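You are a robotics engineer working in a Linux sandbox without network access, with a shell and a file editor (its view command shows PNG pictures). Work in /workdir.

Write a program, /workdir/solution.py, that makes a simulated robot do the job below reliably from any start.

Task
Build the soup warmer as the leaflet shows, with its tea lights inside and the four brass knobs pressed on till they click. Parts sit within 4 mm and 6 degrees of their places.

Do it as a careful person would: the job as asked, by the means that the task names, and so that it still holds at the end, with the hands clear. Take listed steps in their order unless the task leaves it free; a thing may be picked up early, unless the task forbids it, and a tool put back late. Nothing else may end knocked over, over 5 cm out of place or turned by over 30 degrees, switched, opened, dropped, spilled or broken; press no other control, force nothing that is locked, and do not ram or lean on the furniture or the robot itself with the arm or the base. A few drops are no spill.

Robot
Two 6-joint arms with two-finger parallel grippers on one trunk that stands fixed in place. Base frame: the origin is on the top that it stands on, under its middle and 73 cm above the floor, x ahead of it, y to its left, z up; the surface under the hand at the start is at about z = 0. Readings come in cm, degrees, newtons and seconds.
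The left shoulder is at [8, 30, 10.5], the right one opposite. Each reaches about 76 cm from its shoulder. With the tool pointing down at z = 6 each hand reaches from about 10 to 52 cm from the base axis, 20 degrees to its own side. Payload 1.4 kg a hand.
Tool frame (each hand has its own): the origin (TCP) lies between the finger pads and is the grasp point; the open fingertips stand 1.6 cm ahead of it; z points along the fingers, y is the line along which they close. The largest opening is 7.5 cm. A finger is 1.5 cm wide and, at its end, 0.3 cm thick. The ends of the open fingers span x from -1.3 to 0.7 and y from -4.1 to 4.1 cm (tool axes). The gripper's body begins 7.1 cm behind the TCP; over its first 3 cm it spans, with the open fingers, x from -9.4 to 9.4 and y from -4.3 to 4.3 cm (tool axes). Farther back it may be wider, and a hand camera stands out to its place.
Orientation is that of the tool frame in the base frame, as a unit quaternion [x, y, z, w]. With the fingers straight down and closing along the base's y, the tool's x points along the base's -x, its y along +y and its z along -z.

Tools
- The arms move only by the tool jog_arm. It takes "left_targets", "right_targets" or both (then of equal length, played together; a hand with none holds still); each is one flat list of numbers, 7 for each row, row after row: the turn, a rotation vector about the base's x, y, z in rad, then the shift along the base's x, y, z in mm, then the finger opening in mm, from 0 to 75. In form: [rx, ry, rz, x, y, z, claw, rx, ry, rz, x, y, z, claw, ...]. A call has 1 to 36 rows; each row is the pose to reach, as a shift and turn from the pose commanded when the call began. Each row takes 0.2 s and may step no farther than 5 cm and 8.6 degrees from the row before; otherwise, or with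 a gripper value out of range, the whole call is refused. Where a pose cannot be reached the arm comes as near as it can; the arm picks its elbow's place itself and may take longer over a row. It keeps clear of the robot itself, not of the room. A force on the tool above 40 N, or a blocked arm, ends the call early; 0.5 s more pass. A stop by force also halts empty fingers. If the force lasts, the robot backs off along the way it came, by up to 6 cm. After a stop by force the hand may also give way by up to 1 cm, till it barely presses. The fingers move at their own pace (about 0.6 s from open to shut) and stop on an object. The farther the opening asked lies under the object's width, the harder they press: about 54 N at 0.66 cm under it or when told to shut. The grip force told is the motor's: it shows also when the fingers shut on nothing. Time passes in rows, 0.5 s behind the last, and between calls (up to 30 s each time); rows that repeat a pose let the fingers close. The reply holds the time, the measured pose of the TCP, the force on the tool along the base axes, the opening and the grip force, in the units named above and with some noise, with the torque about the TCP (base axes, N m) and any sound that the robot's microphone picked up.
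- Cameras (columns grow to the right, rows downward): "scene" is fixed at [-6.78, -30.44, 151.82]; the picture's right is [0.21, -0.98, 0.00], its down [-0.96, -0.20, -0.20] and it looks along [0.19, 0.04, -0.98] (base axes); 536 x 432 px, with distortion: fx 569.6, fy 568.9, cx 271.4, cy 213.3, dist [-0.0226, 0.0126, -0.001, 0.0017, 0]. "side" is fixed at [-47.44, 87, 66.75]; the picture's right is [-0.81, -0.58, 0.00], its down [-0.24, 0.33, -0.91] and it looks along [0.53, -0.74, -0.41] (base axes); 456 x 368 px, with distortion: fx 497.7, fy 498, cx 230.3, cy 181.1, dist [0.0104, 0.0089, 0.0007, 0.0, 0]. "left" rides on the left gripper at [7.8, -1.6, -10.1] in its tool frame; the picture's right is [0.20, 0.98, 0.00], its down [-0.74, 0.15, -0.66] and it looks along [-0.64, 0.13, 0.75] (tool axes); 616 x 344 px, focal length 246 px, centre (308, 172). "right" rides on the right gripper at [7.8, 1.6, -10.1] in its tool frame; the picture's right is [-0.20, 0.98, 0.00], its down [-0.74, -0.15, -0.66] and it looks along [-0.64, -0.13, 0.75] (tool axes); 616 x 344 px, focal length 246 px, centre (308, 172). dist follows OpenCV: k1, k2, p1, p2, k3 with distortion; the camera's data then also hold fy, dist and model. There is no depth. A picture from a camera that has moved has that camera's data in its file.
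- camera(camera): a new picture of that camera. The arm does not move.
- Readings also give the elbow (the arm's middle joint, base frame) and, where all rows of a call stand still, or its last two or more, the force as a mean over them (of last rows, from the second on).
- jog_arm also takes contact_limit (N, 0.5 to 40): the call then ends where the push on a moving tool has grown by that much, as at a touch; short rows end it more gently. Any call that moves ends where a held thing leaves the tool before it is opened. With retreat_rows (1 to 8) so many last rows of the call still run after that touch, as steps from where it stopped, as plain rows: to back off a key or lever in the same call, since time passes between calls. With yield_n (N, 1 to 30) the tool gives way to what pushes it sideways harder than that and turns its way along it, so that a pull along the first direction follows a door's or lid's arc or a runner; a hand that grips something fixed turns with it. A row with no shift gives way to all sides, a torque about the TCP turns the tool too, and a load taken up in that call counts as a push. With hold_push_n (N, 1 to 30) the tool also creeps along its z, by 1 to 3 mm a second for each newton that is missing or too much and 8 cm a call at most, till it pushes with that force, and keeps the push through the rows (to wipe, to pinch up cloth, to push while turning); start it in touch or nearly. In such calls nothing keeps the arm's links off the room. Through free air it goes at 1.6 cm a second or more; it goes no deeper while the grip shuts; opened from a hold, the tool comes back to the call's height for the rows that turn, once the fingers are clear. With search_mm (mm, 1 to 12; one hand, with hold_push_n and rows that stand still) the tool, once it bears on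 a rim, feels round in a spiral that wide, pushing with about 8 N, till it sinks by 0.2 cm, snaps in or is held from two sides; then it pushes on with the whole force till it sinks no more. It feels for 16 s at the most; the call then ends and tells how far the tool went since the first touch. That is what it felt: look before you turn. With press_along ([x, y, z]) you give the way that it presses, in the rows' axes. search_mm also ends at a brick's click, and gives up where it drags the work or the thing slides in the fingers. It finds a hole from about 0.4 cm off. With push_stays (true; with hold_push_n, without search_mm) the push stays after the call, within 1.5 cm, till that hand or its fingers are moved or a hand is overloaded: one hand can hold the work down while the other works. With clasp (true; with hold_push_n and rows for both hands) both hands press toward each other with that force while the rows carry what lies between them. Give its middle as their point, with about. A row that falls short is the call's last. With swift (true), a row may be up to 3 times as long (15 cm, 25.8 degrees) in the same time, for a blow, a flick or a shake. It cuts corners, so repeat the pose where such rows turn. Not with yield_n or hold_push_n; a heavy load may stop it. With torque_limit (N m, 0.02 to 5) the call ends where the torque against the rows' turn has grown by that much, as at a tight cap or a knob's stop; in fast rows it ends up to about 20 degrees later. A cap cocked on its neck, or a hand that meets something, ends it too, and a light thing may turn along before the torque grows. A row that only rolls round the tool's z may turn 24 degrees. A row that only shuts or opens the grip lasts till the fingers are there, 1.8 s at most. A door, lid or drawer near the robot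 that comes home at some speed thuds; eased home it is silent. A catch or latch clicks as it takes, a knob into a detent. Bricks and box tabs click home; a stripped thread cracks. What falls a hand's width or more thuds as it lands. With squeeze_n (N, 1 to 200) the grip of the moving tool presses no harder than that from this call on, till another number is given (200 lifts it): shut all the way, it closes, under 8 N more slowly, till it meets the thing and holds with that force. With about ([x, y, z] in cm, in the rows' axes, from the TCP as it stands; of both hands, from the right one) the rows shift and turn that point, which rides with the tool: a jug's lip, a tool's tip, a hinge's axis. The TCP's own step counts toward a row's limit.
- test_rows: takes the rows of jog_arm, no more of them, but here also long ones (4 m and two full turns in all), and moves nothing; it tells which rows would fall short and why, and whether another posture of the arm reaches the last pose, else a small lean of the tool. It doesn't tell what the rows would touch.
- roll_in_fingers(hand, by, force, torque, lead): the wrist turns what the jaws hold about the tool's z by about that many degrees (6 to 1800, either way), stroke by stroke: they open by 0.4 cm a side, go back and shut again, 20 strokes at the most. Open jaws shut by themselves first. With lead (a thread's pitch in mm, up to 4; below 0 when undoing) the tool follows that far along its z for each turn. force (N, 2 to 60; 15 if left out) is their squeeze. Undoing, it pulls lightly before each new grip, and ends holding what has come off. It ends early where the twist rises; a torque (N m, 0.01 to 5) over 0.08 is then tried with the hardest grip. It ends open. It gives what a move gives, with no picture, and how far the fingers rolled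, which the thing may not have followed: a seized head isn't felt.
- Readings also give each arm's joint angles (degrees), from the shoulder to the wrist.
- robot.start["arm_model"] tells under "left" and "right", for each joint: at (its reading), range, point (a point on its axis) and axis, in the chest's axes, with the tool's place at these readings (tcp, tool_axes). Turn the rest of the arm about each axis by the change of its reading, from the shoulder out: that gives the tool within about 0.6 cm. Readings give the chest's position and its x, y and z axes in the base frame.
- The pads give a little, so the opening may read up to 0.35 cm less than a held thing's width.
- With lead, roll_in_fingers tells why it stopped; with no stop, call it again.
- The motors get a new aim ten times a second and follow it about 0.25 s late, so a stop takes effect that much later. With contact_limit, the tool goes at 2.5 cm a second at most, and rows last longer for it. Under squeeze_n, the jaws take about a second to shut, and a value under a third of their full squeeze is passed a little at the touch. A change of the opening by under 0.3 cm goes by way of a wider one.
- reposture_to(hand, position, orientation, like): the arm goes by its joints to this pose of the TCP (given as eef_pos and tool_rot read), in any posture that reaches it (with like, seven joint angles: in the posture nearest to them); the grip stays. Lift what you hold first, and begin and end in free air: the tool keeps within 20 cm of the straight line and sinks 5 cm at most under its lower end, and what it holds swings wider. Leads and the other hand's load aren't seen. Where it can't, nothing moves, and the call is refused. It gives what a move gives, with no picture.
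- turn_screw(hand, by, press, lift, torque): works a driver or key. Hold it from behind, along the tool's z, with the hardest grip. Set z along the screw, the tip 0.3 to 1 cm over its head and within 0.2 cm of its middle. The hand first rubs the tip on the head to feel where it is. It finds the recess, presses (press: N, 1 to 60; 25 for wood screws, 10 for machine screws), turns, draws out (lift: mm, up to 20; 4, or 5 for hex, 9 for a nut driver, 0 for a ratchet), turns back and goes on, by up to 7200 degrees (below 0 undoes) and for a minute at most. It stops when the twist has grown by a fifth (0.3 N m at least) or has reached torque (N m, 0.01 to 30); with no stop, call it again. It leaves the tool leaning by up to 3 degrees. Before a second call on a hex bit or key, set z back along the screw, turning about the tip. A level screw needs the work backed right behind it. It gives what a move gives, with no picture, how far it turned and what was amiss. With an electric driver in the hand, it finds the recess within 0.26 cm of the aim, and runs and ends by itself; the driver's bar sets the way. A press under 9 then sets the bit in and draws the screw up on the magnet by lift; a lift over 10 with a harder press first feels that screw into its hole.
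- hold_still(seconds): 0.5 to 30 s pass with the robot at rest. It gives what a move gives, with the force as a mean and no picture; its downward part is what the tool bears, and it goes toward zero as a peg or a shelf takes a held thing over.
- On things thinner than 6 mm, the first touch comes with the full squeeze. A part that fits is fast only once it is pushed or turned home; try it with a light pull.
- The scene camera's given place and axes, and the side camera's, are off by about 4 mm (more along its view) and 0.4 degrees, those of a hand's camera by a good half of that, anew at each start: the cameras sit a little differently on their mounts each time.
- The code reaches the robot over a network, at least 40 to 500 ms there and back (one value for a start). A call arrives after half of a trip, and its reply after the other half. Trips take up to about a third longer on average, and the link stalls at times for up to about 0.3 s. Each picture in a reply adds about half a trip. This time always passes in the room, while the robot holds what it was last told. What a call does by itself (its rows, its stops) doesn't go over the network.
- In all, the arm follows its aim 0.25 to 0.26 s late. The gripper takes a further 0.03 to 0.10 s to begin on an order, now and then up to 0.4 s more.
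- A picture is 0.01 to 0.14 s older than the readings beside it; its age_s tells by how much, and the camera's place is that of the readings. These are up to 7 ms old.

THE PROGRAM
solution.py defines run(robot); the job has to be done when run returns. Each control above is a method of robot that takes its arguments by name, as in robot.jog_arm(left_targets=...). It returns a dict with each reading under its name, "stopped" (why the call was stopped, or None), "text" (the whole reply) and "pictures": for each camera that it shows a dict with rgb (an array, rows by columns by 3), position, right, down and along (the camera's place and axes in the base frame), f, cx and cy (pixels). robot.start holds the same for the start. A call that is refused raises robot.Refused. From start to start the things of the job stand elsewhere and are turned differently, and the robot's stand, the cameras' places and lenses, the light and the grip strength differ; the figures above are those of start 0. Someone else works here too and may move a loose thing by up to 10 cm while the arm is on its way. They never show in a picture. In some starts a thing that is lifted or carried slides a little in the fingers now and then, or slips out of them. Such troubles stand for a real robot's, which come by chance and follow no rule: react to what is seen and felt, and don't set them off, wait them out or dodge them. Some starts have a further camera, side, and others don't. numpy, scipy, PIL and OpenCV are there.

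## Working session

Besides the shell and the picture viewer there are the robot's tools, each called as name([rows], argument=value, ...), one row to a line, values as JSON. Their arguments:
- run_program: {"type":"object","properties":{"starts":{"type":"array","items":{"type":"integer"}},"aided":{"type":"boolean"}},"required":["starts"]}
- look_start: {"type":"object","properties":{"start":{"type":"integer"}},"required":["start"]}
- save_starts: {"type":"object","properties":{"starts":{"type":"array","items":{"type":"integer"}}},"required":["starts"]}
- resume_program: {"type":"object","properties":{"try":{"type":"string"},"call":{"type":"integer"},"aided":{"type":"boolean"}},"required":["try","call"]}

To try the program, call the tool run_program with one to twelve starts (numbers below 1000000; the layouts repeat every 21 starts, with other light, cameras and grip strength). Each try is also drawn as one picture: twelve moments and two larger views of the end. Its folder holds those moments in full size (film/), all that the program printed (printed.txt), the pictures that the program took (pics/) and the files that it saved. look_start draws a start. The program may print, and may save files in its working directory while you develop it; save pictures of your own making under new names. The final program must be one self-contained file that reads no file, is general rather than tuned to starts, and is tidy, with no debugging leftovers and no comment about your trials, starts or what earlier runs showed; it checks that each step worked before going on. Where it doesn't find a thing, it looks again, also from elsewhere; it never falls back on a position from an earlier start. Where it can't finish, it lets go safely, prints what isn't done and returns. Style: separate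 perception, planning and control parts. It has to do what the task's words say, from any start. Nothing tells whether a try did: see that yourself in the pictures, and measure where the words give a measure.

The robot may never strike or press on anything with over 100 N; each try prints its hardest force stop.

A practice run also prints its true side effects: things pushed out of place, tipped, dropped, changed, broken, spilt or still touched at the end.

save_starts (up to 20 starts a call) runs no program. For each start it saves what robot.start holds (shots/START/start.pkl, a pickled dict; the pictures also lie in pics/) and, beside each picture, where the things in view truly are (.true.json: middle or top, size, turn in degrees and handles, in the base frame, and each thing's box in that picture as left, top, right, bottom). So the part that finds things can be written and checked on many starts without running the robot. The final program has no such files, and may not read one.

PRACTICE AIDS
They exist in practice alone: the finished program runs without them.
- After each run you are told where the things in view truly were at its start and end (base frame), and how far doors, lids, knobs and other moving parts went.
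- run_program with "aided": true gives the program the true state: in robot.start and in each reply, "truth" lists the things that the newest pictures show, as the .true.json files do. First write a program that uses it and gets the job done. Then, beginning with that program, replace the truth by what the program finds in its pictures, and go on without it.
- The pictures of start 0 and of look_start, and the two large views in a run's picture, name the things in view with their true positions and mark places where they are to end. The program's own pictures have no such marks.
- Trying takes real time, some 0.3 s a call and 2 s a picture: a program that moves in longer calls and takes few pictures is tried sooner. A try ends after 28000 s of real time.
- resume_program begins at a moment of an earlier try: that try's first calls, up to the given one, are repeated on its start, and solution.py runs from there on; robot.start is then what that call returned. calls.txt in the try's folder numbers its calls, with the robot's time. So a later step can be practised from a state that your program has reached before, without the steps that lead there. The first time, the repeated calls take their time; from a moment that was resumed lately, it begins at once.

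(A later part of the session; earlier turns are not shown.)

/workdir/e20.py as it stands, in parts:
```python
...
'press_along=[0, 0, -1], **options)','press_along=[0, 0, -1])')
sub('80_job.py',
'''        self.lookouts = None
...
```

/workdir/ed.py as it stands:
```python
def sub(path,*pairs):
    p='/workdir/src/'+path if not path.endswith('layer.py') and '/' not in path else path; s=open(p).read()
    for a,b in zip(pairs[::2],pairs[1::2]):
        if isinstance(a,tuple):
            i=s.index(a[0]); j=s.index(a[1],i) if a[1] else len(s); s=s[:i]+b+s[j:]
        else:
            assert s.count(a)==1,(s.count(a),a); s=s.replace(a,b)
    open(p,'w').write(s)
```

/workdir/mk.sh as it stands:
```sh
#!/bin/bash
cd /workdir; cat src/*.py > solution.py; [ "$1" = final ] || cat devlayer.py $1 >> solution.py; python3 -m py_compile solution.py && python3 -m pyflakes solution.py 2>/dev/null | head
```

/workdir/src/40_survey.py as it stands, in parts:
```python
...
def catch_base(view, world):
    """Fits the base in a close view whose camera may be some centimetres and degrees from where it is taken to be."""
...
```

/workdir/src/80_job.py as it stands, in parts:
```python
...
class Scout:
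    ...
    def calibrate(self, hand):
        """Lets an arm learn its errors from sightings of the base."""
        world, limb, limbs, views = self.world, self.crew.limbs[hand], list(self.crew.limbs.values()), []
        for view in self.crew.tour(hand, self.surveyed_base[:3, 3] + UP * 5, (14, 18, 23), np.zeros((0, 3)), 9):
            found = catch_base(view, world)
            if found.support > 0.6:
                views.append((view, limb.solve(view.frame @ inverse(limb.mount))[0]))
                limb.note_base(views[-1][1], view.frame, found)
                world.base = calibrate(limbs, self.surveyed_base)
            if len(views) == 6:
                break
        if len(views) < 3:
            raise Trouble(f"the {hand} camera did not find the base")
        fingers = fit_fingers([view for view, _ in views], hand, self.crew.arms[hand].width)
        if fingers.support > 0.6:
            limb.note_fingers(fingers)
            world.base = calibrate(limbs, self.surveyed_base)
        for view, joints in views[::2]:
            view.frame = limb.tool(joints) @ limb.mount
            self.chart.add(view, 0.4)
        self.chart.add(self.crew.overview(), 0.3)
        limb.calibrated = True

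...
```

```bash
cd /workdir; cat src/50_kinematics.py src/70_control.py devlayer.py
```

```text
# =====================================================================================
# THE ROBOT'S BUILD: kinematics, the hand's shape and the correction of the readings
# =====================================================================================

MOUNTS = {"left": pose([7.81, -1.62, -9.98], turn(np.radians([-34.39, -27.98, 74.65]))),
          "right": pose([7.81, 1.62, -10.14], turn(np.radians([-29.5, -36.28, 96.78])))}
FINGER_TIP = np.array([(0.95, 0, 1.3), (0.5, 0, 1.6), (-0.4, 0, 1.45), (-1.7, 0, -0.45), (-3.0, 0, -2.2), (1.2, 0, -1.9),
                       (0.95, 0.25, 1.3), (0.5, 0.25, 1.6), (-0.4, 0.25, 1.45), (-3.0, 0.75, -2.2), (1.2, 0.7, -1.9)])
FINGER_ROOT = np.array([(-3.0, 0, -2.2), (1.2, 0, -1.9), (-3.0, 0.75, -2.2), (1.2, 0.7, -1.9), (1.0, 2.45, -5.3),
                        (-4.5, 2.4, -5.3), (1.0, 2.45, -7.0), (1.0, 0, -7.0), (-9.0, 0, -6.6), (-9.0, 2.4, -6.6)])
LINK_RADII = [5.0, 4.4, 3.8, 3.8, 4.0, 4.8, 4.5, 4.0, 3.5, 3.5, 3.5, 4.0, 3.8, 4.2]


def hand_view(picture, hand, opening):
    """A view from a hand's camera with the fingers and the gripper's body masked."""
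    view = View(picture)
    told, view.frame = view.frame, MOUNTS[hand]
    for side, part in itertools.product((-1, 1), (FINGER_TIP, FINGER_ROOT)):
        view.cover((part + (0, opening / 2, 0)) * (1, side, 1), 5)
    view.cover(np.array([(x, y * 6.0, z) for x in (1.2, -9) for y in (-1, 1) for z in (-6.3, -7.5)]), 5)
    view.frame = told
    return view


class Fingers:
    """The edges of the two fingers that the hand's own camera sees, in the tool's frame."""

    CORNERS = np.array([(-4.3, 0, -3.77), (-0.73, 0, 1.4), (0.5, 0, 1.54), (0.68, 0.21, 1.45), (0.87, 0.6, -1.56),
                        (1.01, 1.55, -4.2)])
    OUTWARD, COUNTS = [(0, -1, 0), (0, -1, 0), (1, 0, 1), (0, 1, 0), (0, 1, 0)], [24, 5, 2, 10, 16]

    def __init__(self, opening):
        corners = self.CORNERS + (0, opening / 2, 0)
        points = np.vstack([np.linspace(a, b, 2 * count + 1)[1::2] for a, b, count in zip(corners, corners[1:], self.COUNTS)])
        ways = [np.repeat(way, self.COUNTS, 0) for way in (unit(np.diff(corners, axis=0)), self.OUTWARD)]
        self.edges = [np.vstack([half, half * (1, -1, 1)]) for half in (points, *ways)]

    def outline(self, eye, pixel_angle):
        return (*self.edges, np.full(len(self.edges[0]), "dark"))


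def fit_fingers(views, hand, opening):
    """Where the fingers appear if the camera sits as drawn; the views are merged to brighten the background."""
    view = copy.copy(views[0])
    view.colours = np.percentile([each.colours for each in views], 75, axis=0).astype(np.float32)
    view.frame, view.covered, view.cues = MOUNTS[hand], np.zeros_like(view.covered), {}
    return fit(Fingers(opening), pose(), [view], [0.25] * 6, 12)


def hand_balls(hand, opening):
    """Balls (x, y, z, radius) in the tool's frame that fill the fingers, the gripper and its camera."""
    balls = []
    for i, share in enumerate(np.linspace(0, 1, 11) ** 1.5):
        radius = 0.15 + share
        back, front = -0.75 - 7.6 * share + radius, 0.75 + 0.3 * share - radius
        for x in np.linspace(back, front, 2 if i % 2 else 3 + i // 4):
            balls += [(x, side * (opening / 2 + radius), 1.4 - 7.2 * share, radius) for side in (-1, 1)]
    balls += [(x, y, -8.0, 1.6) for x in (-7.8, -5.2, -2.6, 0) for y in (-3.2, -1.1, 1.1, 3.2)]
    balls += [(-4.4, 0, z, 3.6) for z in (-11.5, -14, -16.6)]
    side = np.sign(MOUNTS[hand][1, 3])
    return np.array(balls + [(x, side * x / 5, -11, 1.3) for x in (1.5, 3.5, 5.5)] + [(8.6, side * 1.7, -10.9, 2.1)])


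def held_balls(shape, held):
    """Balls that fill a part held at that pose in the tool's frame."""
    radius = min(shape.high - shape.low) / 2
    spans = [np.linspace(low + radius, high - radius, 1 + math.ceil((high - low - 2 * radius - 0.01) / 1.5))
             for low, high in zip(shape.low, shape.high)]
    points = np.array(list(itertools.product(*spans)))
    points = points[shape.distance(points) < 0]
    return np.c_[carry(held, points), np.full(len(points), radius)]


def link_centres(places):
    """Centres of the balls along the upper arm (the first six), the forearm and the wrist's motors."""
    shoulder, elbow, wrist, hub = places.transpose(1, 0, 2)
    hinge = unit(np.cross(elbow - shoulder, wrist - elbow))
    bend = elbow + 0.06 * (wrist - elbow) + 0.23 * np.cross(wrist - elbow, hinge)
    centres = [*np.linspace(shoulder, elbow, 6), *np.linspace(bend, wrist, 6), (wrist + hub) / 2]
    return np.stack(centres + [hub + 5.5 * unit(np.cross(hub - wrist, hinge))], 1)


def body_balls(limb, joints, balls):
    """Centres and radii of all the balls of an arm, the hand's first."""
    tools, places = limb.forward(joints)
    hand = balls[:, :3] @ tools[:, :3, :3].transpose(0, 2, 1) + tools[:, None, :3, 3]
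    return np.concatenate([hand, link_centres(places)], 1), np.r_[balls[:, 3], LINK_RADII]


class Chain:
    """One arm as its motors tell it: a swivel, three parallel joints, a side swing and a roll."""

    JOINTS = [0, 1, 3, 4, 5, 6]
    SQUARE = np.radians([0, 0, 90, 90, 90, 0])

    def __init__(self, model, chest):
        self.limits = np.radians(model["range"])[self.JOINTS]
        points, axes = np.array(model["point"])[self.JOINTS] + chest, unit(np.array(model["axis"])[self.JOINTS])
        tool = pose(np.array(model["tcp"]) + chest, Rotation.from_matrix(np.array(model["tool_axes"]).T).as_matrix())
        for i, change in enumerate(self.SQUARE - np.radians(model["at"])[self.JOINTS]):
            move = pose(points[i], turn(axes[i] * change)) @ pose(-points[i])
            points[i + 1:], axes[i + 1:], tool = carry(move, points[i + 1:]), axes[i + 1:] @ move[:3, :3].T, move @ tool
        self.signs = np.sign([axes[0, 2], axes[1, 1], axes[2, 1], axes[3, 1], axes[4, 0], axes[5, 2]])
        self.foot = np.array([points[0, 0], points[0, 1], 0.0])
        hub = np.array([points[5, 0], points[5, 1], points[4, 2]])
        self.links = np.diff([self.foot, points[1], points[2], points[3], hub], axis=0) * (1, 0, 1)
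        self.down = tool_rotation(0, 0)
        self.hub = self.down.T @ (hub - tool[:3, 3])

    def _frames(self, joints):
        angles = (np.atleast_2d(joints) - self.SQUARE) * self.signs
        swivel, pitches = axis_turns(2, angles[:, 0]), np.cumsum(angles[:, 1:4], axis=1)
        frames = [swivel] + [swivel @ axis_turns(1, pitches[:, i]) for i in range(3)]
        places = self.foot + np.cumsum([frame @ link for frame, link in zip(frames, self.links)], axis=0)
        tools = np.tile(np.eye(4), (len(angles), 1, 1))
        tools[:, :3, :3] = frames[3] @ axis_turns(0, angles[:, 4]) @ axis_turns(2, angles[:, 5]) @ self.down
        tools[:, :3, 3] = places[3] - tools[:, :3, :3] @ self.hub
        return tools, places, frames[3]

    def forward(self, joints):
        """Tool poses, and the places of shoulder, elbow, wrist and hub, for rows of joint angles."""
        tools, places, _ = self._frames(joints)
        return tools, places.transpose(1, 0, 2)

    def loads(self, joints):
        """Gravity's torque (N m) on each joint."""
        tools, places, wrist = self._frames(joints)
        centres = [(places[0] + places[1]) / 2, (places[1] + places[2]) / 2, places[3], tools[:, :3] @ (-4, 0, -11, 1)]
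        torques = np.zeros((len(tools), 6))
        for i, axis in enumerate((1, 1, 1, 0)):
            moment = sum(weight * (centre - places[i]) for weight, centre in zip((14, 10, 4.5, 10)[i:], centres[i:]))
            torques[:, i + 1] = (np.cross(UP, moment) * wrist[:, :, axis]).sum(1) / 100
        return torques * self.signs

    def posture(self, tool):
        """Joint angles for a tool pose that the motors have told."""
        return self.solve(tool, stretch=True)[0]

    def solve(self, tools, stretch=False):
        """Joint angles for a stack of tool poses; where the arm is too short, its full stretch or else not-a-number."""
        tools = np.reshape(tools, (-1, 4, 4))
        hub = tools[:, :3, 3] + tools[:, :3, :3] @ self.hub - self.foot
        swivel = np.arctan2(hub[:, 1], hub[:, 0])
        rest = axis_turns(2, -swivel) @ tools[:, :3, :3] @ self.down.T
        swing, total = -np.arcsin(np.clip(rest[:, 1, 2], -1, 1)), np.arctan2(rest[:, 0, 2], rest[:, 2, 2])
        roll = np.arctan2(rest[:, 1, 0], rest[:, 1, 1])
        riser, upper, fore, drop = self.links[:, 2] + 1j * self.links[:, 0]
        wrist = hub[:, 2] + 1j * np.hypot(hub[:, 0], hub[:, 1]) - riser - drop * np.exp(1j * total)
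        cosine = (abs(wrist) ** 2 - abs(upper) ** 2 - abs(fore) ** 2) / (2 * abs(upper) * abs(fore))
        elbow = np.arccos(np.where(abs(cosine) < 1, cosine, 1 if stretch else np.nan)) - np.angle(fore / upper)
        shoulder = np.angle(wrist) - np.angle(upper + fore * np.exp(1j * elbow))
        return np.c_[swivel, shoulder, elbow, total - shoulder - elbow, swing, roll] * self.signs + self.SQUARE

    def margin(self, joints):
        """How far each posture is from the nearest joint limit."""
        joints = np.atleast_2d(joints)
        return np.nan_to_num(np.minimum(joints - self.limits[:, 0], self.limits[:, 1] - joints).min(1), nan=-9.0)


class Limb:
    """One arm as it truly is: the chain with corrections learnt from its camera's sightings of base and fingers.

    The corrections are the joints' offsets, their give under load, the camera's seat and the foot's place.
    """

    PRIOR = np.r_[np.radians([0] * 6 + [0, 0.07, 0.05, 0.5, 0.6, 0]), np.zeros(10), -0.6 * DEG]
    SPREAD = np.r_[np.radians([1, 1, 1.5, 2.5, 1.5, 2, 0.01, 0.05, 0.05, 0.2, 0.2, 0.01]),
                   [0.2] * 3, [0.3 * DEG] * 3, [1.5, 1.0, 0.4], [0.4 * DEG] * 2]
    JITTER = np.diag(np.r_[[0.04] * 3, [0.1 * DEG] * 3] ** 2)

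    def __init__(self, hand, chain):
        self.hand, self.chain = hand, chain
        self.sightings, self.fingers, self.calibrated = [], None, False
        self.adopt(np.zeros(len(self.PRIOR)))

    def adopt(self, values):
        self.values, self.offsets, self.give = values, values[:6], values[6:12]
        self.mount = nudged(MOUNTS[self.hand], values[12:18])
        self.stand = pose(self.chain.foot + values[18:21], turn(np.r_[values[21:], 0])) @ pose(-self.chain.foot)

    def forward(self, joints):
        tools, places = self.chain.forward(joints + self.offsets + self.give * self.chain.loads(joints))
        return self.stand @ tools, carry(self.stand, places)

    def tool(self, joints):
        return self.forward(joints)[0][0]

    def solve(self, tools):
        joints = self.chain.solve(inverse(self.stand) @ tools) - self.offsets
        return joints - self.give * self.chain.loads(joints)

    def weighed(self, camera, found):
        """A fit that was made with the camera taken to be at that pose: what it saw, and how much that counts."""
        scatter = np.linalg.inv(found.information + np.eye(6) * 1e-3) * 4 + self.JITTER
        return inverse(camera) @ found.frame, np.linalg.cholesky(np.linalg.inv(scatter)).T

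    def note_base(self, joints, camera, found):
        self.sightings.append((joints, *self.weighed(camera, found)))

    def note_fingers(self, found):
        self.fingers = self.weighed(MOUNTS[self.hand], found)

    def misfits(self, base):
        errors = [self.fingers[1] @ gap(pose(), self.mount @ self.fingers[0])] if self.fingers else []
        if self.sightings:
            joints, seen, weights = map(np.array, zip(*self.sightings))
            errors += [weight @ gap(base, frame) for weight, frame in zip(weights, self.forward(joints)[0] @ self.mount @ seen)]
        return np.ravel(errors)


def calibrate(limbs, base):
    """Fits the arms' corrections and the base's place on the table to all sightings; gives that place."""
    spread = np.r_[np.tile(Limb.SPREAD, len(limbs)), 0.4, 0.4, 2 * DEG]
    values = prior = np.r_[np.tile(Limb.PRIOR, len(limbs)), base[:2, 3], yaw_of(base)]

    def misfits(trial):
        for limb, share in zip(limbs, np.split(trial[:-3], len(limbs))):
            limb.adopt(share)
        return np.concatenate([limb.misfits(pose((*trial[-3:-1], 0), yaw=trial[-1])) for limb in limbs])

    for _ in range(3):
        errors = misfits(values)
        slopes = np.transpose([misfits(values + step * 0.01) - errors for step in np.diag(spread)]) / 0.01
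        step, drift = np.zeros(len(values)), (values - prior) / spread
        for scale in (100, 10, 4, 3):
            weighted = slopes.T / (1 + ((errors + slopes @ step) / scale) ** 2)
            step = -np.linalg.solve(weighted @ slopes + np.eye(len(values)), weighted @ errors + drift)
        values = values + step * spread
    misfits(values)
    return pose((*values[-3:-1], 0), yaw=values[-1])


# =====================================================================================
# CONTROL: one arm's moves, corrected by its readings
# =====================================================================================

class Trouble(Exception):
    """A step did not go as planned."""


class NoWay(Trouble):
    """A move was found to be impossible before it began."""


def ramp(rows):
    """Shares of a way that gather speed at first and lose it at last, no step being over 1 / rows."""
    count = max(1, math.ceil(rows)) + 2
    speeds = np.minimum(np.minimum(np.arange(count), np.arange(count)[::-1]) + 1, 3)
    return np.cumsum(speeds) / speeds.sum()


class Arm:
    """Takes true tool poses and joint angles; "told" poses are those that the motors report."""

    ROW_SHIFT, ROW_TURN = 3.5, 7.5 * DEG

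    def __init__(self, robot, limb):
        self.robot, self.limb, self.hand = robot, limb, limb.hand
        self.reading, self.opening, self.clicked = robot.start, 7.5, False
        self.lead = np.zeros(3)   # of the commanded place over the told one

    def read(self, name):
        return self.reading[f"{self.hand}_{name}"]

    @property
    def told(self):
        return pose(self.read("eef_pos"), Rotation.from_quat(self.read("tool_rot")).as_matrix())

    @property
    def joints(self):
        return self.limb.chain.posture(self.told)

    @property
    def tool(self):
        return self.limb.tool(self.joints)

    @property
    def width(self):
        return self.read("grip_width")

    def targets(self, steps):
        rows = [np.r_[step[3:], 10 * step[:3], 10 * self.opening] for step in steps]
        return {f"{self.hand}_targets": np.ravel(rows).tolist()}

    def jog(self, steps, may_stop=False, **options):
        """Plays steps from where the tool is."""
        aim = self.told[:3, 3] + self.lead + steps[-1][:3]
        try:
            self.reading = self.robot.jog_arm(**self.targets(steps), **options)
        except self.robot.Refused as refusal:
            raise Trouble(f"a move of the {self.hand} arm was refused") from refusal
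        self.lead = (aim - self.told[:3, 3]) * (not self.reading["stopped"] and "hold_push_n" not in options)
        self.clicked |= any(sound in str(self.reading.get("heard")) for sound in ("snap", "click"))
        if self.reading["stopped"] and not may_stop:
            raise Trouble(f"the {self.hand} arm {self.reading['stopped']}")

    def first_refused(self, route):
        """The first posture along a route in which the robot says that it would meet itself, or None."""
        legs = [self.joints, *route]
        postures = np.vstack([np.linspace(a, b, 1 + 36 // len(route))[1:] for a, b in zip(legs, legs[1:])])
        try:
            reply = self.robot.test_rows(**self.targets([gap(self.told, tool) for tool in self.limb.chain.forward(postures)[0]]))
        except self.robot.Refused:
            return None
        row = re.search(r"\(row (\d+): the arm would meet", reply["text"])
        return postures[int(row[1]) - 1] if row else None

    def step_to(self, tool):
        joints = self.limb.solve(tool)
        if self.limb.chain.margin(joints)[0] < -DEG:
            raise Trouble("a pose is out of reach")
        return gap(self.told, self.limb.chain.forward(joints)[0][0])

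    def sweep(self, goal):
        """Runs the joints straight to a posture."""
        for _ in range(4):
            start, told = self.joints, self.told
            tools = self.limb.chain.forward(np.linspace(start, goal, 9))[0]
            steps = np.array([gap(a, b) for a, b in zip(tools, tools[1:])])
            rows = 8 * max(np.linalg.norm(steps[:, :3], axis=1).max() / self.ROW_SHIFT,
                           np.linalg.norm(steps[:, 3:], axis=1).max() / self.ROW_TURN)
            share = min(1, 22 / max(rows, 1))
            tools = self.limb.chain.forward(start + ramp(rows * share)[:, None] * share * (goal - start))[0]
            self.jog([gap(told, tool) for tool in tools])
            self.lead = np.clip(self.lead, -0.4, (0.4, 0.4, 1.5))
            if share == 1:
                break

    def slide(self, step, pace=2.0, **options):
        """Moves the tool by a step in a straight line, at pace cm a row."""
        rows = max(norm(step[:3]) / pace, norm(step[3:]) / self.ROW_TURN)
        self.jog(ramp(min(rows, 34))[:, None] * step if rows > 1 else [step], **options)

    def glide(self, tool, pace=2.0, **options):
        self.slide(self.step_to(tool), pace, **options)

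    def wriggle(self, tool, radius):
        """Moves the tool to a pose in small circles, so that a part that rests on a rim finds its way in."""
        shares = np.linspace(0, 1, 19)[1:, None]
        circling = radius * np.sin(math.pi * shares) * np.tile(circle(9), (2, 1))
        self.jog(np.minimum(4 * shares, 1) * self.step_to(tool) + np.pad(circling, ((0, 0), (0, 3))))

    def relax(self):
        """Takes the command back to the tool if something holds the tool back; tells whether it had to."""
        strain = self.lead * (1, 1, self.lead[2] < 0)
        if norm(strain) > 1:
            self.slide(np.r_[-0.8 * strain, 0, 0, 0])
        return norm(strain) > 1

    def settle(self, tool, tolerance=0.06, tries=4):
        """Works the tool onto a pose against the joints' friction and sag, but not against what blocks it."""
        last = np.zeros(6)
        for _ in range(tries):
            step = self.step_to(tool)
            if max(norm(step[:3] * (1, 1, 0.5)), 8 * norm(step[3:])) < tolerance:
                break
            last = step * (0.6 if step[:3] @ last[:3] < 0 else 1)
            self.slide(last)
            if self.relax():
                break

    def rise(self, height):
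        """Lifts the tool by that much, or as far as the arm can; a part that it leaves behind may halt it once."""
        tools = raised(np.array([self.tool] * 4), height * np.array([[1], [0.75], [0.5], [0.25]]))
        for tool in tools[self.limb.chain.margin(self.limb.solve(tools)) > 0][:1]:
            self.glide(tool, may_stop=True)
            if self.reading["stopped"]:
                self.glide(tool)

    def fingers(self, opening, **options):
        self.opening = opening
        self.jog([np.zeros(6)], may_stop=True, **options)

    def press(self, force):
        """Pushes straight down for a moment."""
        self.jog([np.zeros(6)] * 10, may_stop=True, hold_push_n=force, press_along=[0, 0, -1])



# ---------------- development layer ----------------
import pickle,time,traceback,sys
np.set_printoptions(precision=2,suppress=True,linewidth=200)
_L={'calls':[],'fits':[],'notes':[],'states':[]}; _quiet=[0]; _job=[None]; _out=open('trace.txt','w',buffering=1)
_names={id(v):k for k,v in list(globals().items()) if isinstance(v,Shape)}
def _t(*a): print(f"[{len(_L['calls'])} {_L.get('time',0):.0f}s]",*a,file=_out)
def note(tag,*a):
    a=[np.r_[x[:3]*10,x[3:]/DEG].round(1) if isinstance(x,np.ndarray) and x.shape==(6,) else x for x in a]; _t('   .',tag,*a)
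class _Robot:
    def __init__(s,r): s.r=r; s.start=r.start; _L['start']={k:v for k,v in r.start.items() if k!='pictures'}
    def __getattr__(s,n):
        if n in('Refused',): return getattr(s.r,n)
        if n.startswith('__'): raise AttributeError(n)
        def f(**k):
            if len(_L['calls'])>=1500: raise RuntimeError('call cap')
            r=getattr(s.r,n)(**k); e={a:b for a,b in r.items() if a!='pictures'}; _L['calls'].append((n,k,e)); _L['time']=r.get('time_s',_L.get('time',0))
            if 'truth' in r: _L['truth']=r['truth']
            if n=='camera':
                for c,p in r['pictures'].items(): p['id']=(len(_L['calls']),c); e['picture']={a:b for a,b in p.items() if a!='rgb'}
            elif n=='test_rows':
                if 'every row' not in r['text']: _t('   ? ',r['text'][r['text'].find('(row'):][:70])
            else:
                x=[l[:200] for l in r['text'].split('\n') if not l.startswith(('head pan','stops so far','time','left_','right_','chest','left joints','right joints'))]
                o={a:b for a,b in k.items() if 'targets' not in a}
                if x or o or r['stopped']:
                    h='left' if 'left_targets' in k else 'right'; _t('   |',o,x,'STOP '+str(r['stopped']) if r['stopped'] else '',r.get(h+'_force'),r.get(h+'_grip_width'),r.get(h+'_finger_force'))
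            return r
        return f
_vi=View.__init__
def _vinit(s,p,*a,**k): _vi(s,p,*a,**k); s.id=p.get('id')
View.__init__=_vinit
_fit=fit
def _pv(v): return (v.id,v.frame,cv2.imencode('.png',v.covered)[1])
def _logfit(shape,guess,views,spread,reach,hiders,F,axes=None):
    _L['fits'].append(dict(n=len(_L['calls']),shape=_names.get(id(shape),"BASE" if isinstance(shape,Assembly) else "FINGERS"),guess=guess,spread=spread,reach=reach,hiders=[(_names[id(a)],b) for a,b in hiders],F=tuple(F),axes=axes,views=[_pv(v) for v in views]))
    g=gap(guess,F.frame); _t(f"   f{len(_L['fits'])-1}",_L['fits'][-1]['shape'],f"sup {F.support:.2f} n{F.count} d{(F.doubt or 0)*10:.1f} at",F.frame[:3,3],f"T{tilt_of(F.frame)/DEG:.0f} moved",np.r_[g[:3]*10,g[3:]/DEG].round(1))
def fit(shape,guess,views,spread,reach,hiders=(),axes=None):
    F=_fit(shape,guess,views,spread,reach,hiders,axes)
    if not _quiet[0]: _logfit(shape,guess,views,spread,reach,hiders,F,axes)
    return F
_fr=fit_round
def fit_round(thing,views,world):
    _quiet[0]+=1; F=_fr(thing,views,world); _quiet[0]-=1; _logfit(thing.kind.shape,thing.frame,views,None,None,world.hiders(thing),F); return F
def _d(x):
    if isinstance(x,Thing): return f"{x.kind.name}{x.frame[:3,3].round(1)}T{tilt_of(x.frame)/DEG:.0f}{''.join(h[0] for h in x.lifts)}"
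    if isinstance(x,Move): return f"{x.hand} {_d(x.thing)} c{x.cost:.1f} ->{x.index} {x.place[:3,3].round(1)}T{tilt_of(x.place)/DEG:.0f} pitch{angle_between((x.pick@x.grip)[:3,2],-UP)/DEG:.0f}"
    if isinstance(x,(Load,)): return x.kind.name
    if isinstance(x,Kind): return x.name
    if isinstance(x,Arm): return x.hand
    return str(x)[:40]
_TN={'candle cup':'cup','tea light':'tea light','long flower tile':'long tile','short flower tile':'short tile','warmer grate':'grate','brass corner knob':'knob','warmer base':'base'}
def _tr(kind,place):
    c=[t for t in _L.get('truth',[]) if _TN.get(t['name'])==kind]
    if not c: return ''
    t=min(c,key=lambda t:norm(np.array(t['centre'])-place)); return f"truth {t['centre']} y{t['yaw']} T{t['tilt']}"
_KN={id(v):k for k,v in list(globals().items()) if isinstance(v,Kind)}
def _ws(w): return dict(base=w.base,middle=w.middle,boards=list(w.boards),fixtures=[(_names[id(a)],b) for a,b in w.fixtures],loose=[(_KN[id(t.kind)],t.frame,dict(t.lifts),0) for t in w.loose],seated=[(_KN[id(k)],i,f) for (k,i),f in w.seated.items()])
_ca=Chart.add
def _cadd(s,view,trust): _L.setdefault('chart',[]).append((len(_L['calls']),_pv(view),trust,_ws(s.world),_L.get('truth'))); return _ca(s,view,trust)
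Chart.add=_cadd
_bi=Builder.__init__
def _binit(s,r): _bi(s,r); _job[0]=s
Builder.__init__=_binit
def _wrap(C,n):
    f=getattr(C,n)
    def g(s,*a,**k):
        j=_job[0]; w=j.world; kind=j.load and j.load.kind
        if n in('advance','travel'): _L['states'].append((len(_L['calls']),n,_ws(w),{h:l.values for h,l in j.crew.limbs.items()},dict(j.planner.rests),(a[0].hand,a[0].joints,a[1],a[2]) if n=='travel' else _KN[id(a[0])]))
        else: _t(n,*[_d(x) for x in a if not isinstance(x,(np.ndarray,View))])
        try: return f(s,*a,**k)
        except Trouble as e:
            if not hasattr(e,'told'): e.told=1; _t('  TROUBLE',e); isinstance(e,NoWay) or _L['notes'].append(f"{len(_L['calls'])} {str(e)[:60]}")
            raise
        finally:
            if n in('survey','calibrate') and w.base is not None: _t('   base',w.base[:3,3],round(yaw_of(w.base)/DEG,1),_tr('base',w.base[:3,3]),[round(r[0]/DEG) for r in j.planner.rests.values()],*map(_d,w.loose))
            if n=='calibrate':
                for l in j.crew.limbs.values(): _t('   cal',l.hand,len(l.sightings),'rms',np.sqrt(np.mean(np.r_[l.misfits(w.base),0]**2)).round(2),l.offsets/DEG,l.values[12:15],l.values[18:21])
            if n in('examine','search'): k0=getattr(a[0],'kind',a[0]); _t('   ->',_tr(k0.name,a[0].frame[:3,3]) if n=='examine' else '',*[_d(t)+''.join(f'{v:+.2f}' for v in t.lifts.values()) for t in w.loose if t.kind is k0])
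            if n=='seat': _t('   ->',_tr(kind.name,w.seat(kind,a[0])[:3,3]),'SEATED' if (kind,a[0]) in w.seated else 'NOT')
    setattr(C,n,g)
for _C in (Crew,Scout,Builder):
  for _n in ('survey','calibrate','examine','pick','seat','set_down','search','recover','miss','advance','travel','nudge','relocate','confirm','find_base_anew'):
    if _n in vars(_C): _wrap(_C,_n)
_run=run
def run(robot):
    t0=time.process_time()
    try: _run(_Robot(robot))
    except Exception: e=traceback.format_exc(); _t(e); print(e.strip().split('\n')[-1][-100:])
    finally:
        pickle.dump(_L,open('log.pkl','wb')); w=_job[0].world
        print('seated',len(w.seated),'calls',len(_L['calls']),'time',_L.get('time'),'cpu',round(time.process_time()-t0),'|',' | '.join(_L['notes'])[:240])
```

```bash
cd /workdir; cat src/60_planning.py
```

```text
# =====================================================================================
# PLANNING: clearance, paths, viewpoints and grasps
# =====================================================================================

Move = namedtuple("Move", "cost hand thing kind grip pick place index")   # its kind says how the thing is held
Miss = namedtuple("Miss", "aim place sight gate")   # where a part was aimed and stuck, and the line of sight, in its seat's frame

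HOVER = 3.5
FOLDED, RESTING = np.radians([0, -35, 115, 80, 90, 0]), np.radians([0, -20, 100, 85, 90, 0])
SWIVEL = np.eye(6)[0] * DEG


def ball_gaps(centres, radii, others, other_radii):
    distances = np.linalg.norm(centres[:, :, None] - others[..., None, :, :], axis=-1)
    return (distances - radii[:, None] - other_radii).min((1, 2))


def rise(tools):
    """The way up that lies in the plane of the fingers."""
    closing = tools[..., :3, 1]
    return unit(UP - closing * closing[..., 2:])


def raised(tools, height):
    tools = np.array(tools)
    tools[..., :3, 3] += rise(tools) * height
    return tools


def lifted(frames, tool_grips):
    """Tool poses along the way by which a part is lifted from frames."""
    return [raised(frames @ tool_grips, height) for height in (0, HOVER / 2, HOVER + 0.5)]


def poised(limb, kind, seats, tool_grips, height):
    """Tool poses that hold a part at a height over seats; it leans toward the arm if the wrist is short of bend."""
    feet, up = np.reshape(seats, (-1, 4, 4)) @ pose(UP * (height + kind.shape.low[2])), pose(-UP * kind.shape.low[2])
    leans = np.tile(np.eye(4), (len(feet), 1, 1))
    if kind.lean and height > 0:
        shortfall = np.nan_to_num(limb.solve(feet @ up @ tool_grips)[:, 3], nan=math.pi) - limb.chain.limits[3, 1] + 6 * DEG
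        sides = np.sign(((feet[:, :3, 3] - limb.chain.foot) * feet[:, :3, 1]).sum(1))
        leans[:, :3, :3] = axis_turns(0, sides * np.clip(shortfall, 0, kind.lean * height))
    return feet @ leans @ up @ tool_grips


def next_aim(misses):
    """The offset from a seat at which a part most likely goes in, after these misses.

    A part that seemed higher than the gate on which it stood was misjudged along the line of sight.
    """
    grid, biases = np.mgrid[-15:16, -15:16].reshape(2, -1).T * 0.04, []
    belief, way = np.ones(len(grid)), unit(misses[0].sight[:2])
    for aim, place, sight, gate in misses:
        aimed, stuck = (np.exp(-(((grid - tried) / gate.capture) ** 2).sum(1)) for tried in (aim, place[:2]))
        belief *= 1 - np.maximum(0.6 * aimed, 0.8 * stuck)
        excess = place[2] - gate.height
        biases.append(sight[:2] * sight[2] / (sight[2] ** 2 + 0.15) * np.clip(excess, -0.3, 0.3) * (abs(excess) < 0.45))
    errors = (grid - np.mean(biases, 0)) @ np.transpose([way / 0.2, np.array([-way[1], way[0]]) / 0.13])
    return grid[(belief / (4 + (errors ** 2).sum(1)) ** 2).argmax()]


class Planner:
    """Plans for one arm at a time, while the other one rests."""

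    FAR = 3.0
    PACE = np.array([35, 35, 25, 20, 20, 12])

    def __init__(self, limbs, world):
        self.limbs, self.world = limbs, world
        self.random = np.random.default_rng(0)
        self.barred = {hand: [] for hand in HANDS}
        self.rests = {hand: FOLDED for hand in HANDS}
        self.daring = 0   # by how much the hand may brush past things
        self.leeway = 0   # by how much more it may close in on the robot, whose own check then has the last word

    def swung(self, hand, posture, swivel):
        """The posture swung inward by that many degrees, or as far as there is room."""
        postures = posture + np.outer(np.linspace(0, swivel, 16), SWIVEL)
        rooms = self.clearance(hand, postures, hand_balls(hand, 7.5))
        return postures[max(0, np.cumprod(rooms > min(2, rooms[0] - 0.2)).sum() - 1)]

    def self_clearance(self, hand, joints, centres, radii):
        """How far postures are from those in which the robot would meet itself."""
        count, other = len(radii) - len(LINK_RADII), self.limbs[other_hand(hand)]
        least = ball_gaps(centres[:, :count], radii[:count], centres[:, count:count + 6], radii[count:count + 6]) - 0.5
        least = np.minimum(least, np.linalg.norm(centres[:, count + 5, :2], axis=1) - 15.5)
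        close = np.linalg.norm(centres[:, 0] - other.chain.foot, axis=1) < 45
        if close.any():
            resting, sizes = body_balls(other, self.rests[other.hand][None], hand_balls(other.hand, 7.5)[-38::3])
            least[close] = np.minimum(least[close], ball_gaps(centres[close, ::-2], radii[::-2], resting[0], sizes) - 2.5)
        return least

    def bar_distances(self, hand, joints):
        """How far postures are from each of those in which the arm has refused to go or has got stuck."""
        return np.linalg.norm((joints[:, None] - np.reshape(self.barred[hand], (-1, 6))) * self.PACE, axis=2)

    def clearance(self, hand, joints, balls, without=None):
        """The least distance of the arm from anything else, for each posture."""
        limb = self.limbs[hand]
        centres, radii = body_balls(limb, joints, balls)
        gaps = centres[..., 2] - radii
        low, high = centres.min((0, 1)), centres.max((0, 1))
        solids = [(shape, limb.stand @ frame, 0.5 - self.leeway) for shape, frame in self.world.body]
        for shape, frame, margin in solids + [(*solid, 0) for solid in self.world.obstacles(without)]:
            middle = frame[:3, 3]
            if norm(np.clip(middle, low, high) - middle) > shape.radius + 2 * self.FAR:
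                continue
            local = carry(inverse(frame), centres)
            near = np.maximum(shape.low - local, local - shape.high).max(2) - radii < self.FAR
            if shape is ARM_FOOT:
                near[:, len(balls):] = False
            sizes = np.broadcast_to(radii, near.shape)[near]
            gaps[near] = np.minimum(gaps[near], shape.distance(local[near]) - sizes - margin)
        return np.minimum(np.c_[gaps, self.self_clearance(hand, joints, centres, radii) + self.leeway].min(1), self.FAR)

    def rate(self, hand, stages, balls, wanted=0.1, without=None):
        """A cost for each of some ways, given as a stack of tool poses for each stage; endless if one cannot be gone."""
        limb, costs = self.limbs[hand], np.zeros(len(stages[0]))
        for tools in stages:
            joints = limb.solve(tools)
            margin = limb.chain.margin(joints)
            costs[margin < (3 - 3 * self.daring) * DEG] = np.inf
            able = np.isfinite(costs)
            if not able.any():
                break
            joints, margin = joints[able], margin[able]
            room = np.c_[self.clearance(hand, joints, balls, without), 0.5 * self.bar_distances(hand, joints) - 2.5].min(1)
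            strain = 0.5 * (joints[:, 4] - 90 * DEG) ** 2 + 0.1 * joints[:, 5] ** 2 + 2 * np.exp(-margin / (6 * DEG))
            strain += np.exp((40 * DEG - joints[:, 2]) / (7 * DEG))
            strain += 2 * np.exp((wanted - np.maximum(room, -1)) / 0.4)
            costs[able] += np.where(room < wanted / 2 - self.daring, np.inf, strain) / len(stages)
        return costs

    def path(self, hand, start, goal, balls, without=None):
        """Postures that lead from start to goal in straight runs of the joints, or None."""
        limb, nodes = self.limbs[hand], [start, goal]
        for end in (start, goal):
            tool = limb.tool(end)
            inward = unit((limb.chain.foot - tool[:3, 3]) * (1, 1, 0))
            for up, back in ((3, 0), (6, 0), (11, 0), (4, 4), (8, 5), (13, 10), (8, -5)):
                nodes.append(limb.solve(shifted(tool, UP * up + inward * back))[0])
            for bend in ((-35, 115, 80), (-10, 95, 65), (10, 80, 55), (0, 70, 50)):
                nodes += [np.r_[end[0], np.radians(bend), 90 * DEG, roll] for roll in (0, end[5])]
        low, high = np.sort([start[0], goal[0]]) + (-0.3, 0.3)
        nodes += list(self.random.uniform(np.r_[low, np.radians([-35, 55, 30, 65, -90])],
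                                          np.r_[high, np.radians([25, 120, 85, 115, 90])], (40, 6)))
        nodes = np.array(nodes)
        nodes = nodes[(limb.chain.margin(nodes) > 2 * DEG) | (np.arange(len(nodes)) < 2)]
        rooms = self.clearance(hand, nodes, balls, without)
        nodes = nodes[(rooms > min(1.5, *rooms[:2])) | (np.arange(len(nodes)) < 2)]
        lengths = np.linalg.norm((nodes[:, None] - nodes[None]) * self.PACE, axis=2)
        costs, checked = lengths + 4, set()
        berths = np.minimum(8, 0.9 * self.bar_distances(hand, nodes[:2]).min(0))

        def is_free(a, b):
            postures = np.linspace(nodes[a], nodes[b], 2 + int(lengths[a, b] / 1.2))
            runs = [np.linalg.norm((postures - nodes[end]) * self.PACE, axis=1) for end in (0, 1)]
            needed = np.minimum(1.8, np.minimum(rooms[0] + 0.12 * runs[0], rooms[1] + 0.12 * runs[1]) - 0.1)
            unbarred = (self.bar_distances(hand, postures) >= berths).all()
            return unbarred and (self.clearance(hand, postures, balls, without) >= needed).all()

        while len(checked) < 400:
            before = dijkstra(costs, indices=0, return_predecessors=True)[1]
            if before[1] < 0:
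                break
            route = [1]
            while route[0]:
                route.insert(0, before[route[0]])
            for a, b in zip(route, route[1:]):
                fresh = (a, b) not in checked
                checked.add((a, b))
                if fresh and not is_free(a, b):
                    costs[a, b] = costs[b, a] = np.inf
                    break
            else:
                return nodes[route[1:]]
        return None

    def viewpoints(self, hand, target, ranges, marks, without=None):
        """Postures whose camera looks at target past the open fingers: their costs, joints and camera places.

        The first of the ranges is the best. The cost grows with the share of the marks (points) that are hidden.
        """
        limb = self.limbs[hand]
        choices = np.array(list(itertools.product(np.arange(0, 360, 20), range(-45, 46, 15), ranges)))
        tools = np.array([pose(target, tool_rotation(heading * DEG, pitch * DEG)) @ pose((0.12 * (5 - way), 0, -way))
                          for heading, pitch, way in choices])
        costs = self.rate(hand, [tools], hand_balls(hand, 7.5), wanted=1.3)
        costs += 1.4 * abs(np.log(choices[:, 2] / ranges[0])) + ((choices[:, 1] - 3) / 40) ** 2
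        able = np.isfinite(costs)
        costs, tools = costs[able], tools[able]
        eyes = (tools @ limb.mount)[:, :3, 3]
        hidden = np.zeros((len(eyes), len(marks)), bool)
        for shape, frame in self.world.hiders(without):
            if norm(frame[:3, 3] - target) < shape.radius + 15:
                for i, mark in enumerate(carry(inverse(frame), marks)):
                    hidden[:, i] |= shape.hides(mark, carry(inverse(frame), eyes))
        return costs + (8 * hidden.mean(1) if len(marks) else 0), limb.solve(tools), eyes

    def placings(self, hand, frames, tool_grips, opening, stages, without=None):
        """For each grip the least cost of holding a part at one of the frames, and the frame that gives it.

        Stages makes the tool poses on the way there from stacks of frames and grips.
        """
        pairs = np.tile(frames, (len(tool_grips), 1, 1)), np.repeat(tool_grips, len(frames), 0)
        tools = pairs[0] @ pairs[1]
        costs = 2 * (1 + tools[:, 2, 2]) + 4 * tools[:, 2, 1] ** 2
        costs[(abs(tools[:, 2, 1]) > 0.55) | (tools[:, 2, 2] > -0.4)] = np.inf
        able = np.isfinite(costs)
        if able.any():
            costs[able] += self.rate(hand, stages(pairs[0][able], pairs[1][able]), hand_balls(hand, opening), without=without)
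        costs = costs.reshape(len(tool_grips), -1)
        return costs.min(1), frames[costs.argmin(1)]

    def picks(self, hand, thing, kind):
        return self.placings(hand, thing.frame @ kind.spins, kind.grips, kind.opening, lifted, thing)

    def seatings(self, hand, kind, seats, tool_grips):
        def stages(*pairs):
            heights = kind.drop, (kind.drop + kind.entry) / 2, kind.hover
            return [poised(self.limbs[hand], kind, *pairs, height) for height in heights]

        costs, places = self.placings(hand, seats, tool_grips, kind.width + 0.8, stages)
        return costs + 25 * (1 + tool_grips[:, 2, 2]) ** 2, places

    def direct_moves(self, things, indices):
        """The ways in which one hand can take one of the things straight to one of these seats, best first."""
        kind, moves = things[0].kind, []
        leverage = 0.3 * np.linalg.norm(kind.grips[:, :2, 3], axis=1) + 2 * (kind.grips[:, 2] @ (0.2, 0, 1, 1))
        for hand in HANDS:
            picks = {thing: self.picks(hand, thing, kind) for thing in things}
            if not any(np.isfinite(costs).any() for costs, _ in picks.values()):
                continue
            for index in indices:
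                costs, places = self.seatings(hand, kind, self.world.seat(kind, index) @ kind.spins, kind.grips)
                for thing, (pick_costs, frames) in picks.items():
                    total = pick_costs + costs + leverage
                    total += 1.5 / max(np.isfinite(total).sum(), 1)
                    best = total.argmin()
                    if np.isfinite(total[best]):
                        moves.append(Move(total[best], hand, thing, kind, kind.grips[best], frames[best], places[best], index))
        return sorted(moves, key=lambda move: move.cost)

    def free_spots(self, thing):
        """Level places with room all round to set the thing down, the handiest first."""
        spots = np.array([(x, y, 0) for x in range(12, 42, 3) for y in range(-57, 58, 3)], float)
        spots[:, 2] = self.world.ground(spots)
        radius = norm(thing.kind.shape.high[:2])
        spots = spots[self.world.on_table(spots, 10) & (spots[:, 2] < PLATE_TOP)]
        level = (self.world.ground(spots[:, None] + circle(8) * (radius + 1)) == spots[:, 2:]).all(1)
        room = np.min([shape.distance(carry(inverse(frame), spots + UP * 1.5))
                       for shape, frame in self.world.hiders(thing)], axis=0) - radius
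        reach = np.array([np.linalg.norm(spots - limb.chain.foot, axis=1) for limb in self.limbs.values()])
        costs = abs(reach - 27).min(0) / 8 + abs(spots[:, 1] - self.world.base[1, 3] / 2) / 12 - np.minimum(room, 8)
        chosen = []
        for i in np.argsort(costs):
            if level[i] and room[i] > 1.5 and all(norm(spots[i] - other) > 5 for other in chosen):
                chosen.append(spots[i])
        return chosen

    def settings(self, hand, thing, spot, lean, tool_grips, opening):
        """The costs and poses for letting go of a round thing just over a spot, its axis leaning that much."""
        attitude = pose(rotation=turn([0, lean, 0]))
        attitude[2, 3] = 0.15 - thing.kind.shape.bottom(attitude)
        return self.placings(hand, pose(spot) @ thing.kind.spins @ attitude, tool_grips, opening, lifted, thing)

    def set_downs(self, thing, leans):
        """Moves that put a round thing on a free spot, one spot after another. A cup in a tight place is held by its rim."""
        kind = CUPS_BY_RIM if thing.kind is CUPS and self.daring > 0.5 else thing.kind
        if tilt_of(thing.frame) > 50 * DEG:
            kind = replace(thing.kind, grips=TURNING_GRIPS)
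        picks = {hand: self.picks(hand, thing, kind) for hand in HANDS}
        for spot in self.free_spots(thing)[:30]:
            moves = []
            for (hand, (pick_costs, frames)), lean in itertools.product(picks.items(), leans):
                usable = np.isfinite(pick_costs)
                if usable.any():
                    tool_grips = kind.grips[usable]
                    costs, places = self.settings(hand, thing, spot, lean * DEG, tool_grips, kind.opening)
                    total = costs + pick_costs[usable] + abs(wrap(lean, 90)) / 10
                    best = total.argmin()
                    moves.append(Move(total[best], hand, thing, kind, tool_grips[best], frames[usable][best], places[best], None))
            yield from sorted((move for move in moves if np.isfinite(move.cost)), key=lambda move: move.cost)[:1]

    def refuge(self, move, grip):
        """Where to set down a part whose move is given up: upright on a free spot if it is round, else where it lay."""
        for spot in self.free_spots(move.thing)[:10] if move.thing.kind.round else ():
            costs, places = self.settings(move.hand, move.thing, spot, 0, grip[None], move.kind.opening)
            if np.isfinite(costs[0]):
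                return places[0]
        return move.pick

    def landing(self, move, place, grip):
        """The tool pose that sets a part down at a place; one that has slipped is righted as far as the arm can."""
        planned, kind = place @ move.grip, move.kind
        tools = np.array([nudged(planned, share * gap(planned, place @ grip)) for share in (1, 0.5, 0)])
        for tool in tools:
            tool[2, 3] += kind.shape.bottom(place) - kind.shape.bottom(tool @ inverse(grip))
        costs = self.rate(move.hand, [tools, raised(tools, HOVER)], hand_balls(move.hand, kind.opening), without=move.thing)
        return next(iter(tools[np.isfinite(costs)]), tools[-1])

    def detour(self, thing, indices, may_lay=True):
        """A move that stands the thing where it can go on to a seat, or else lays it on its side on the way there."""
        turning = tilt_of(thing.frame) > 50 * DEG
        moves = []
        for move in itertools.islice(self.set_downs(thing, (0, -10, 10) if turning else (0,)), 8):
            for onward in self.direct_moves([Thing(thing.kind, pointed(move.place, UP))], indices)[:1]:
                moves.append(move._replace(cost=move.cost + onward.cost))
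            if moves and moves[-1].cost < move.cost + 3:
                break
        if moves:
            return min(moves, key=lambda move: move.cost)
        for move in self.set_downs(thing, (90, -90, 100, -100)) if turning and may_lay else ():
            onward = self.detour(Thing(thing.kind, pointed(move.place, unit(move.place[:3, 2] * (1, 1, 0)))), indices, False)
            if onward:
                return move._replace(cost=move.cost + onward.cost)
        return None

    def best_move(self, things, indices):
        moves = self.direct_moves(things, indices)
        if not things[0].kind.round:
            pairs = [(a.cost + b.cost, a) for a, b in itertools.combinations(moves, 2)
                     if a.thing is not b.thing and a.index != b.index]
            return min(pairs, key=lambda pair: pair[0])[1] if pairs else next(iter(moves), None)
        for thing in things if not moves or moves[0].cost > 3 else ():
            detour = self.detour(thing, indices)
            if detour:
                return detour if not moves or detour.cost < moves[0].cost - 0.3 else moves[0]
        return next(iter(moves), None)

    def next_move(self, things, indices):
        """The best move toward filling one of these seats, if need be one that brushes past things; or None."""
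        for self.daring, self.leeway in ((0, 0), (0.3, 0), (0.7, 0), (0.7, 1.5)):
            move = self.best_move(things, indices)
            if move:
                return move
        return None
```

```bash
cd /workdir; cat t_y4.py; python3 - <<'E'
from ed import sub
sub('80_job.py','''            found = catch_base(view, world)
            if found.support > 0.6:''','''            found = catch_base(view, world)
            if found.support > 0.68:''')
E
./mk.sh
```

```text
exec(open('t_where.py').read().split("if sys.argv[0].endswith('t_where")[0])
for run in sorted(r[5:] for r in glob.glob('runs/027*')):
  L=load(run); w=world_of(L,L['states'][0][2]); out=[]; t0=time.time()
  for i,f in enumerate(L['fits']):
    if f['shape']=='BASE' and f['n']<100 and tuple(f['spread']) in ((1,1,1,2,2,2),(3,3,3,10,10,10)):
        w.base=f['guess']; F=catch_base(view_of(run,L,f['views'][0]),w)
        if abs(F.support-f['F'][1])>.04 or F.support<.75: out.append(f"{f['F'][1]:.2f}>{F.support:.2f}({norm(gap(F.frame,f['F'][0])[:3]):.1f},{norm(gap(F.frame,f['guess'])[:3]):.1f})")
  print(run,*out,round(time.time()-t0))
```

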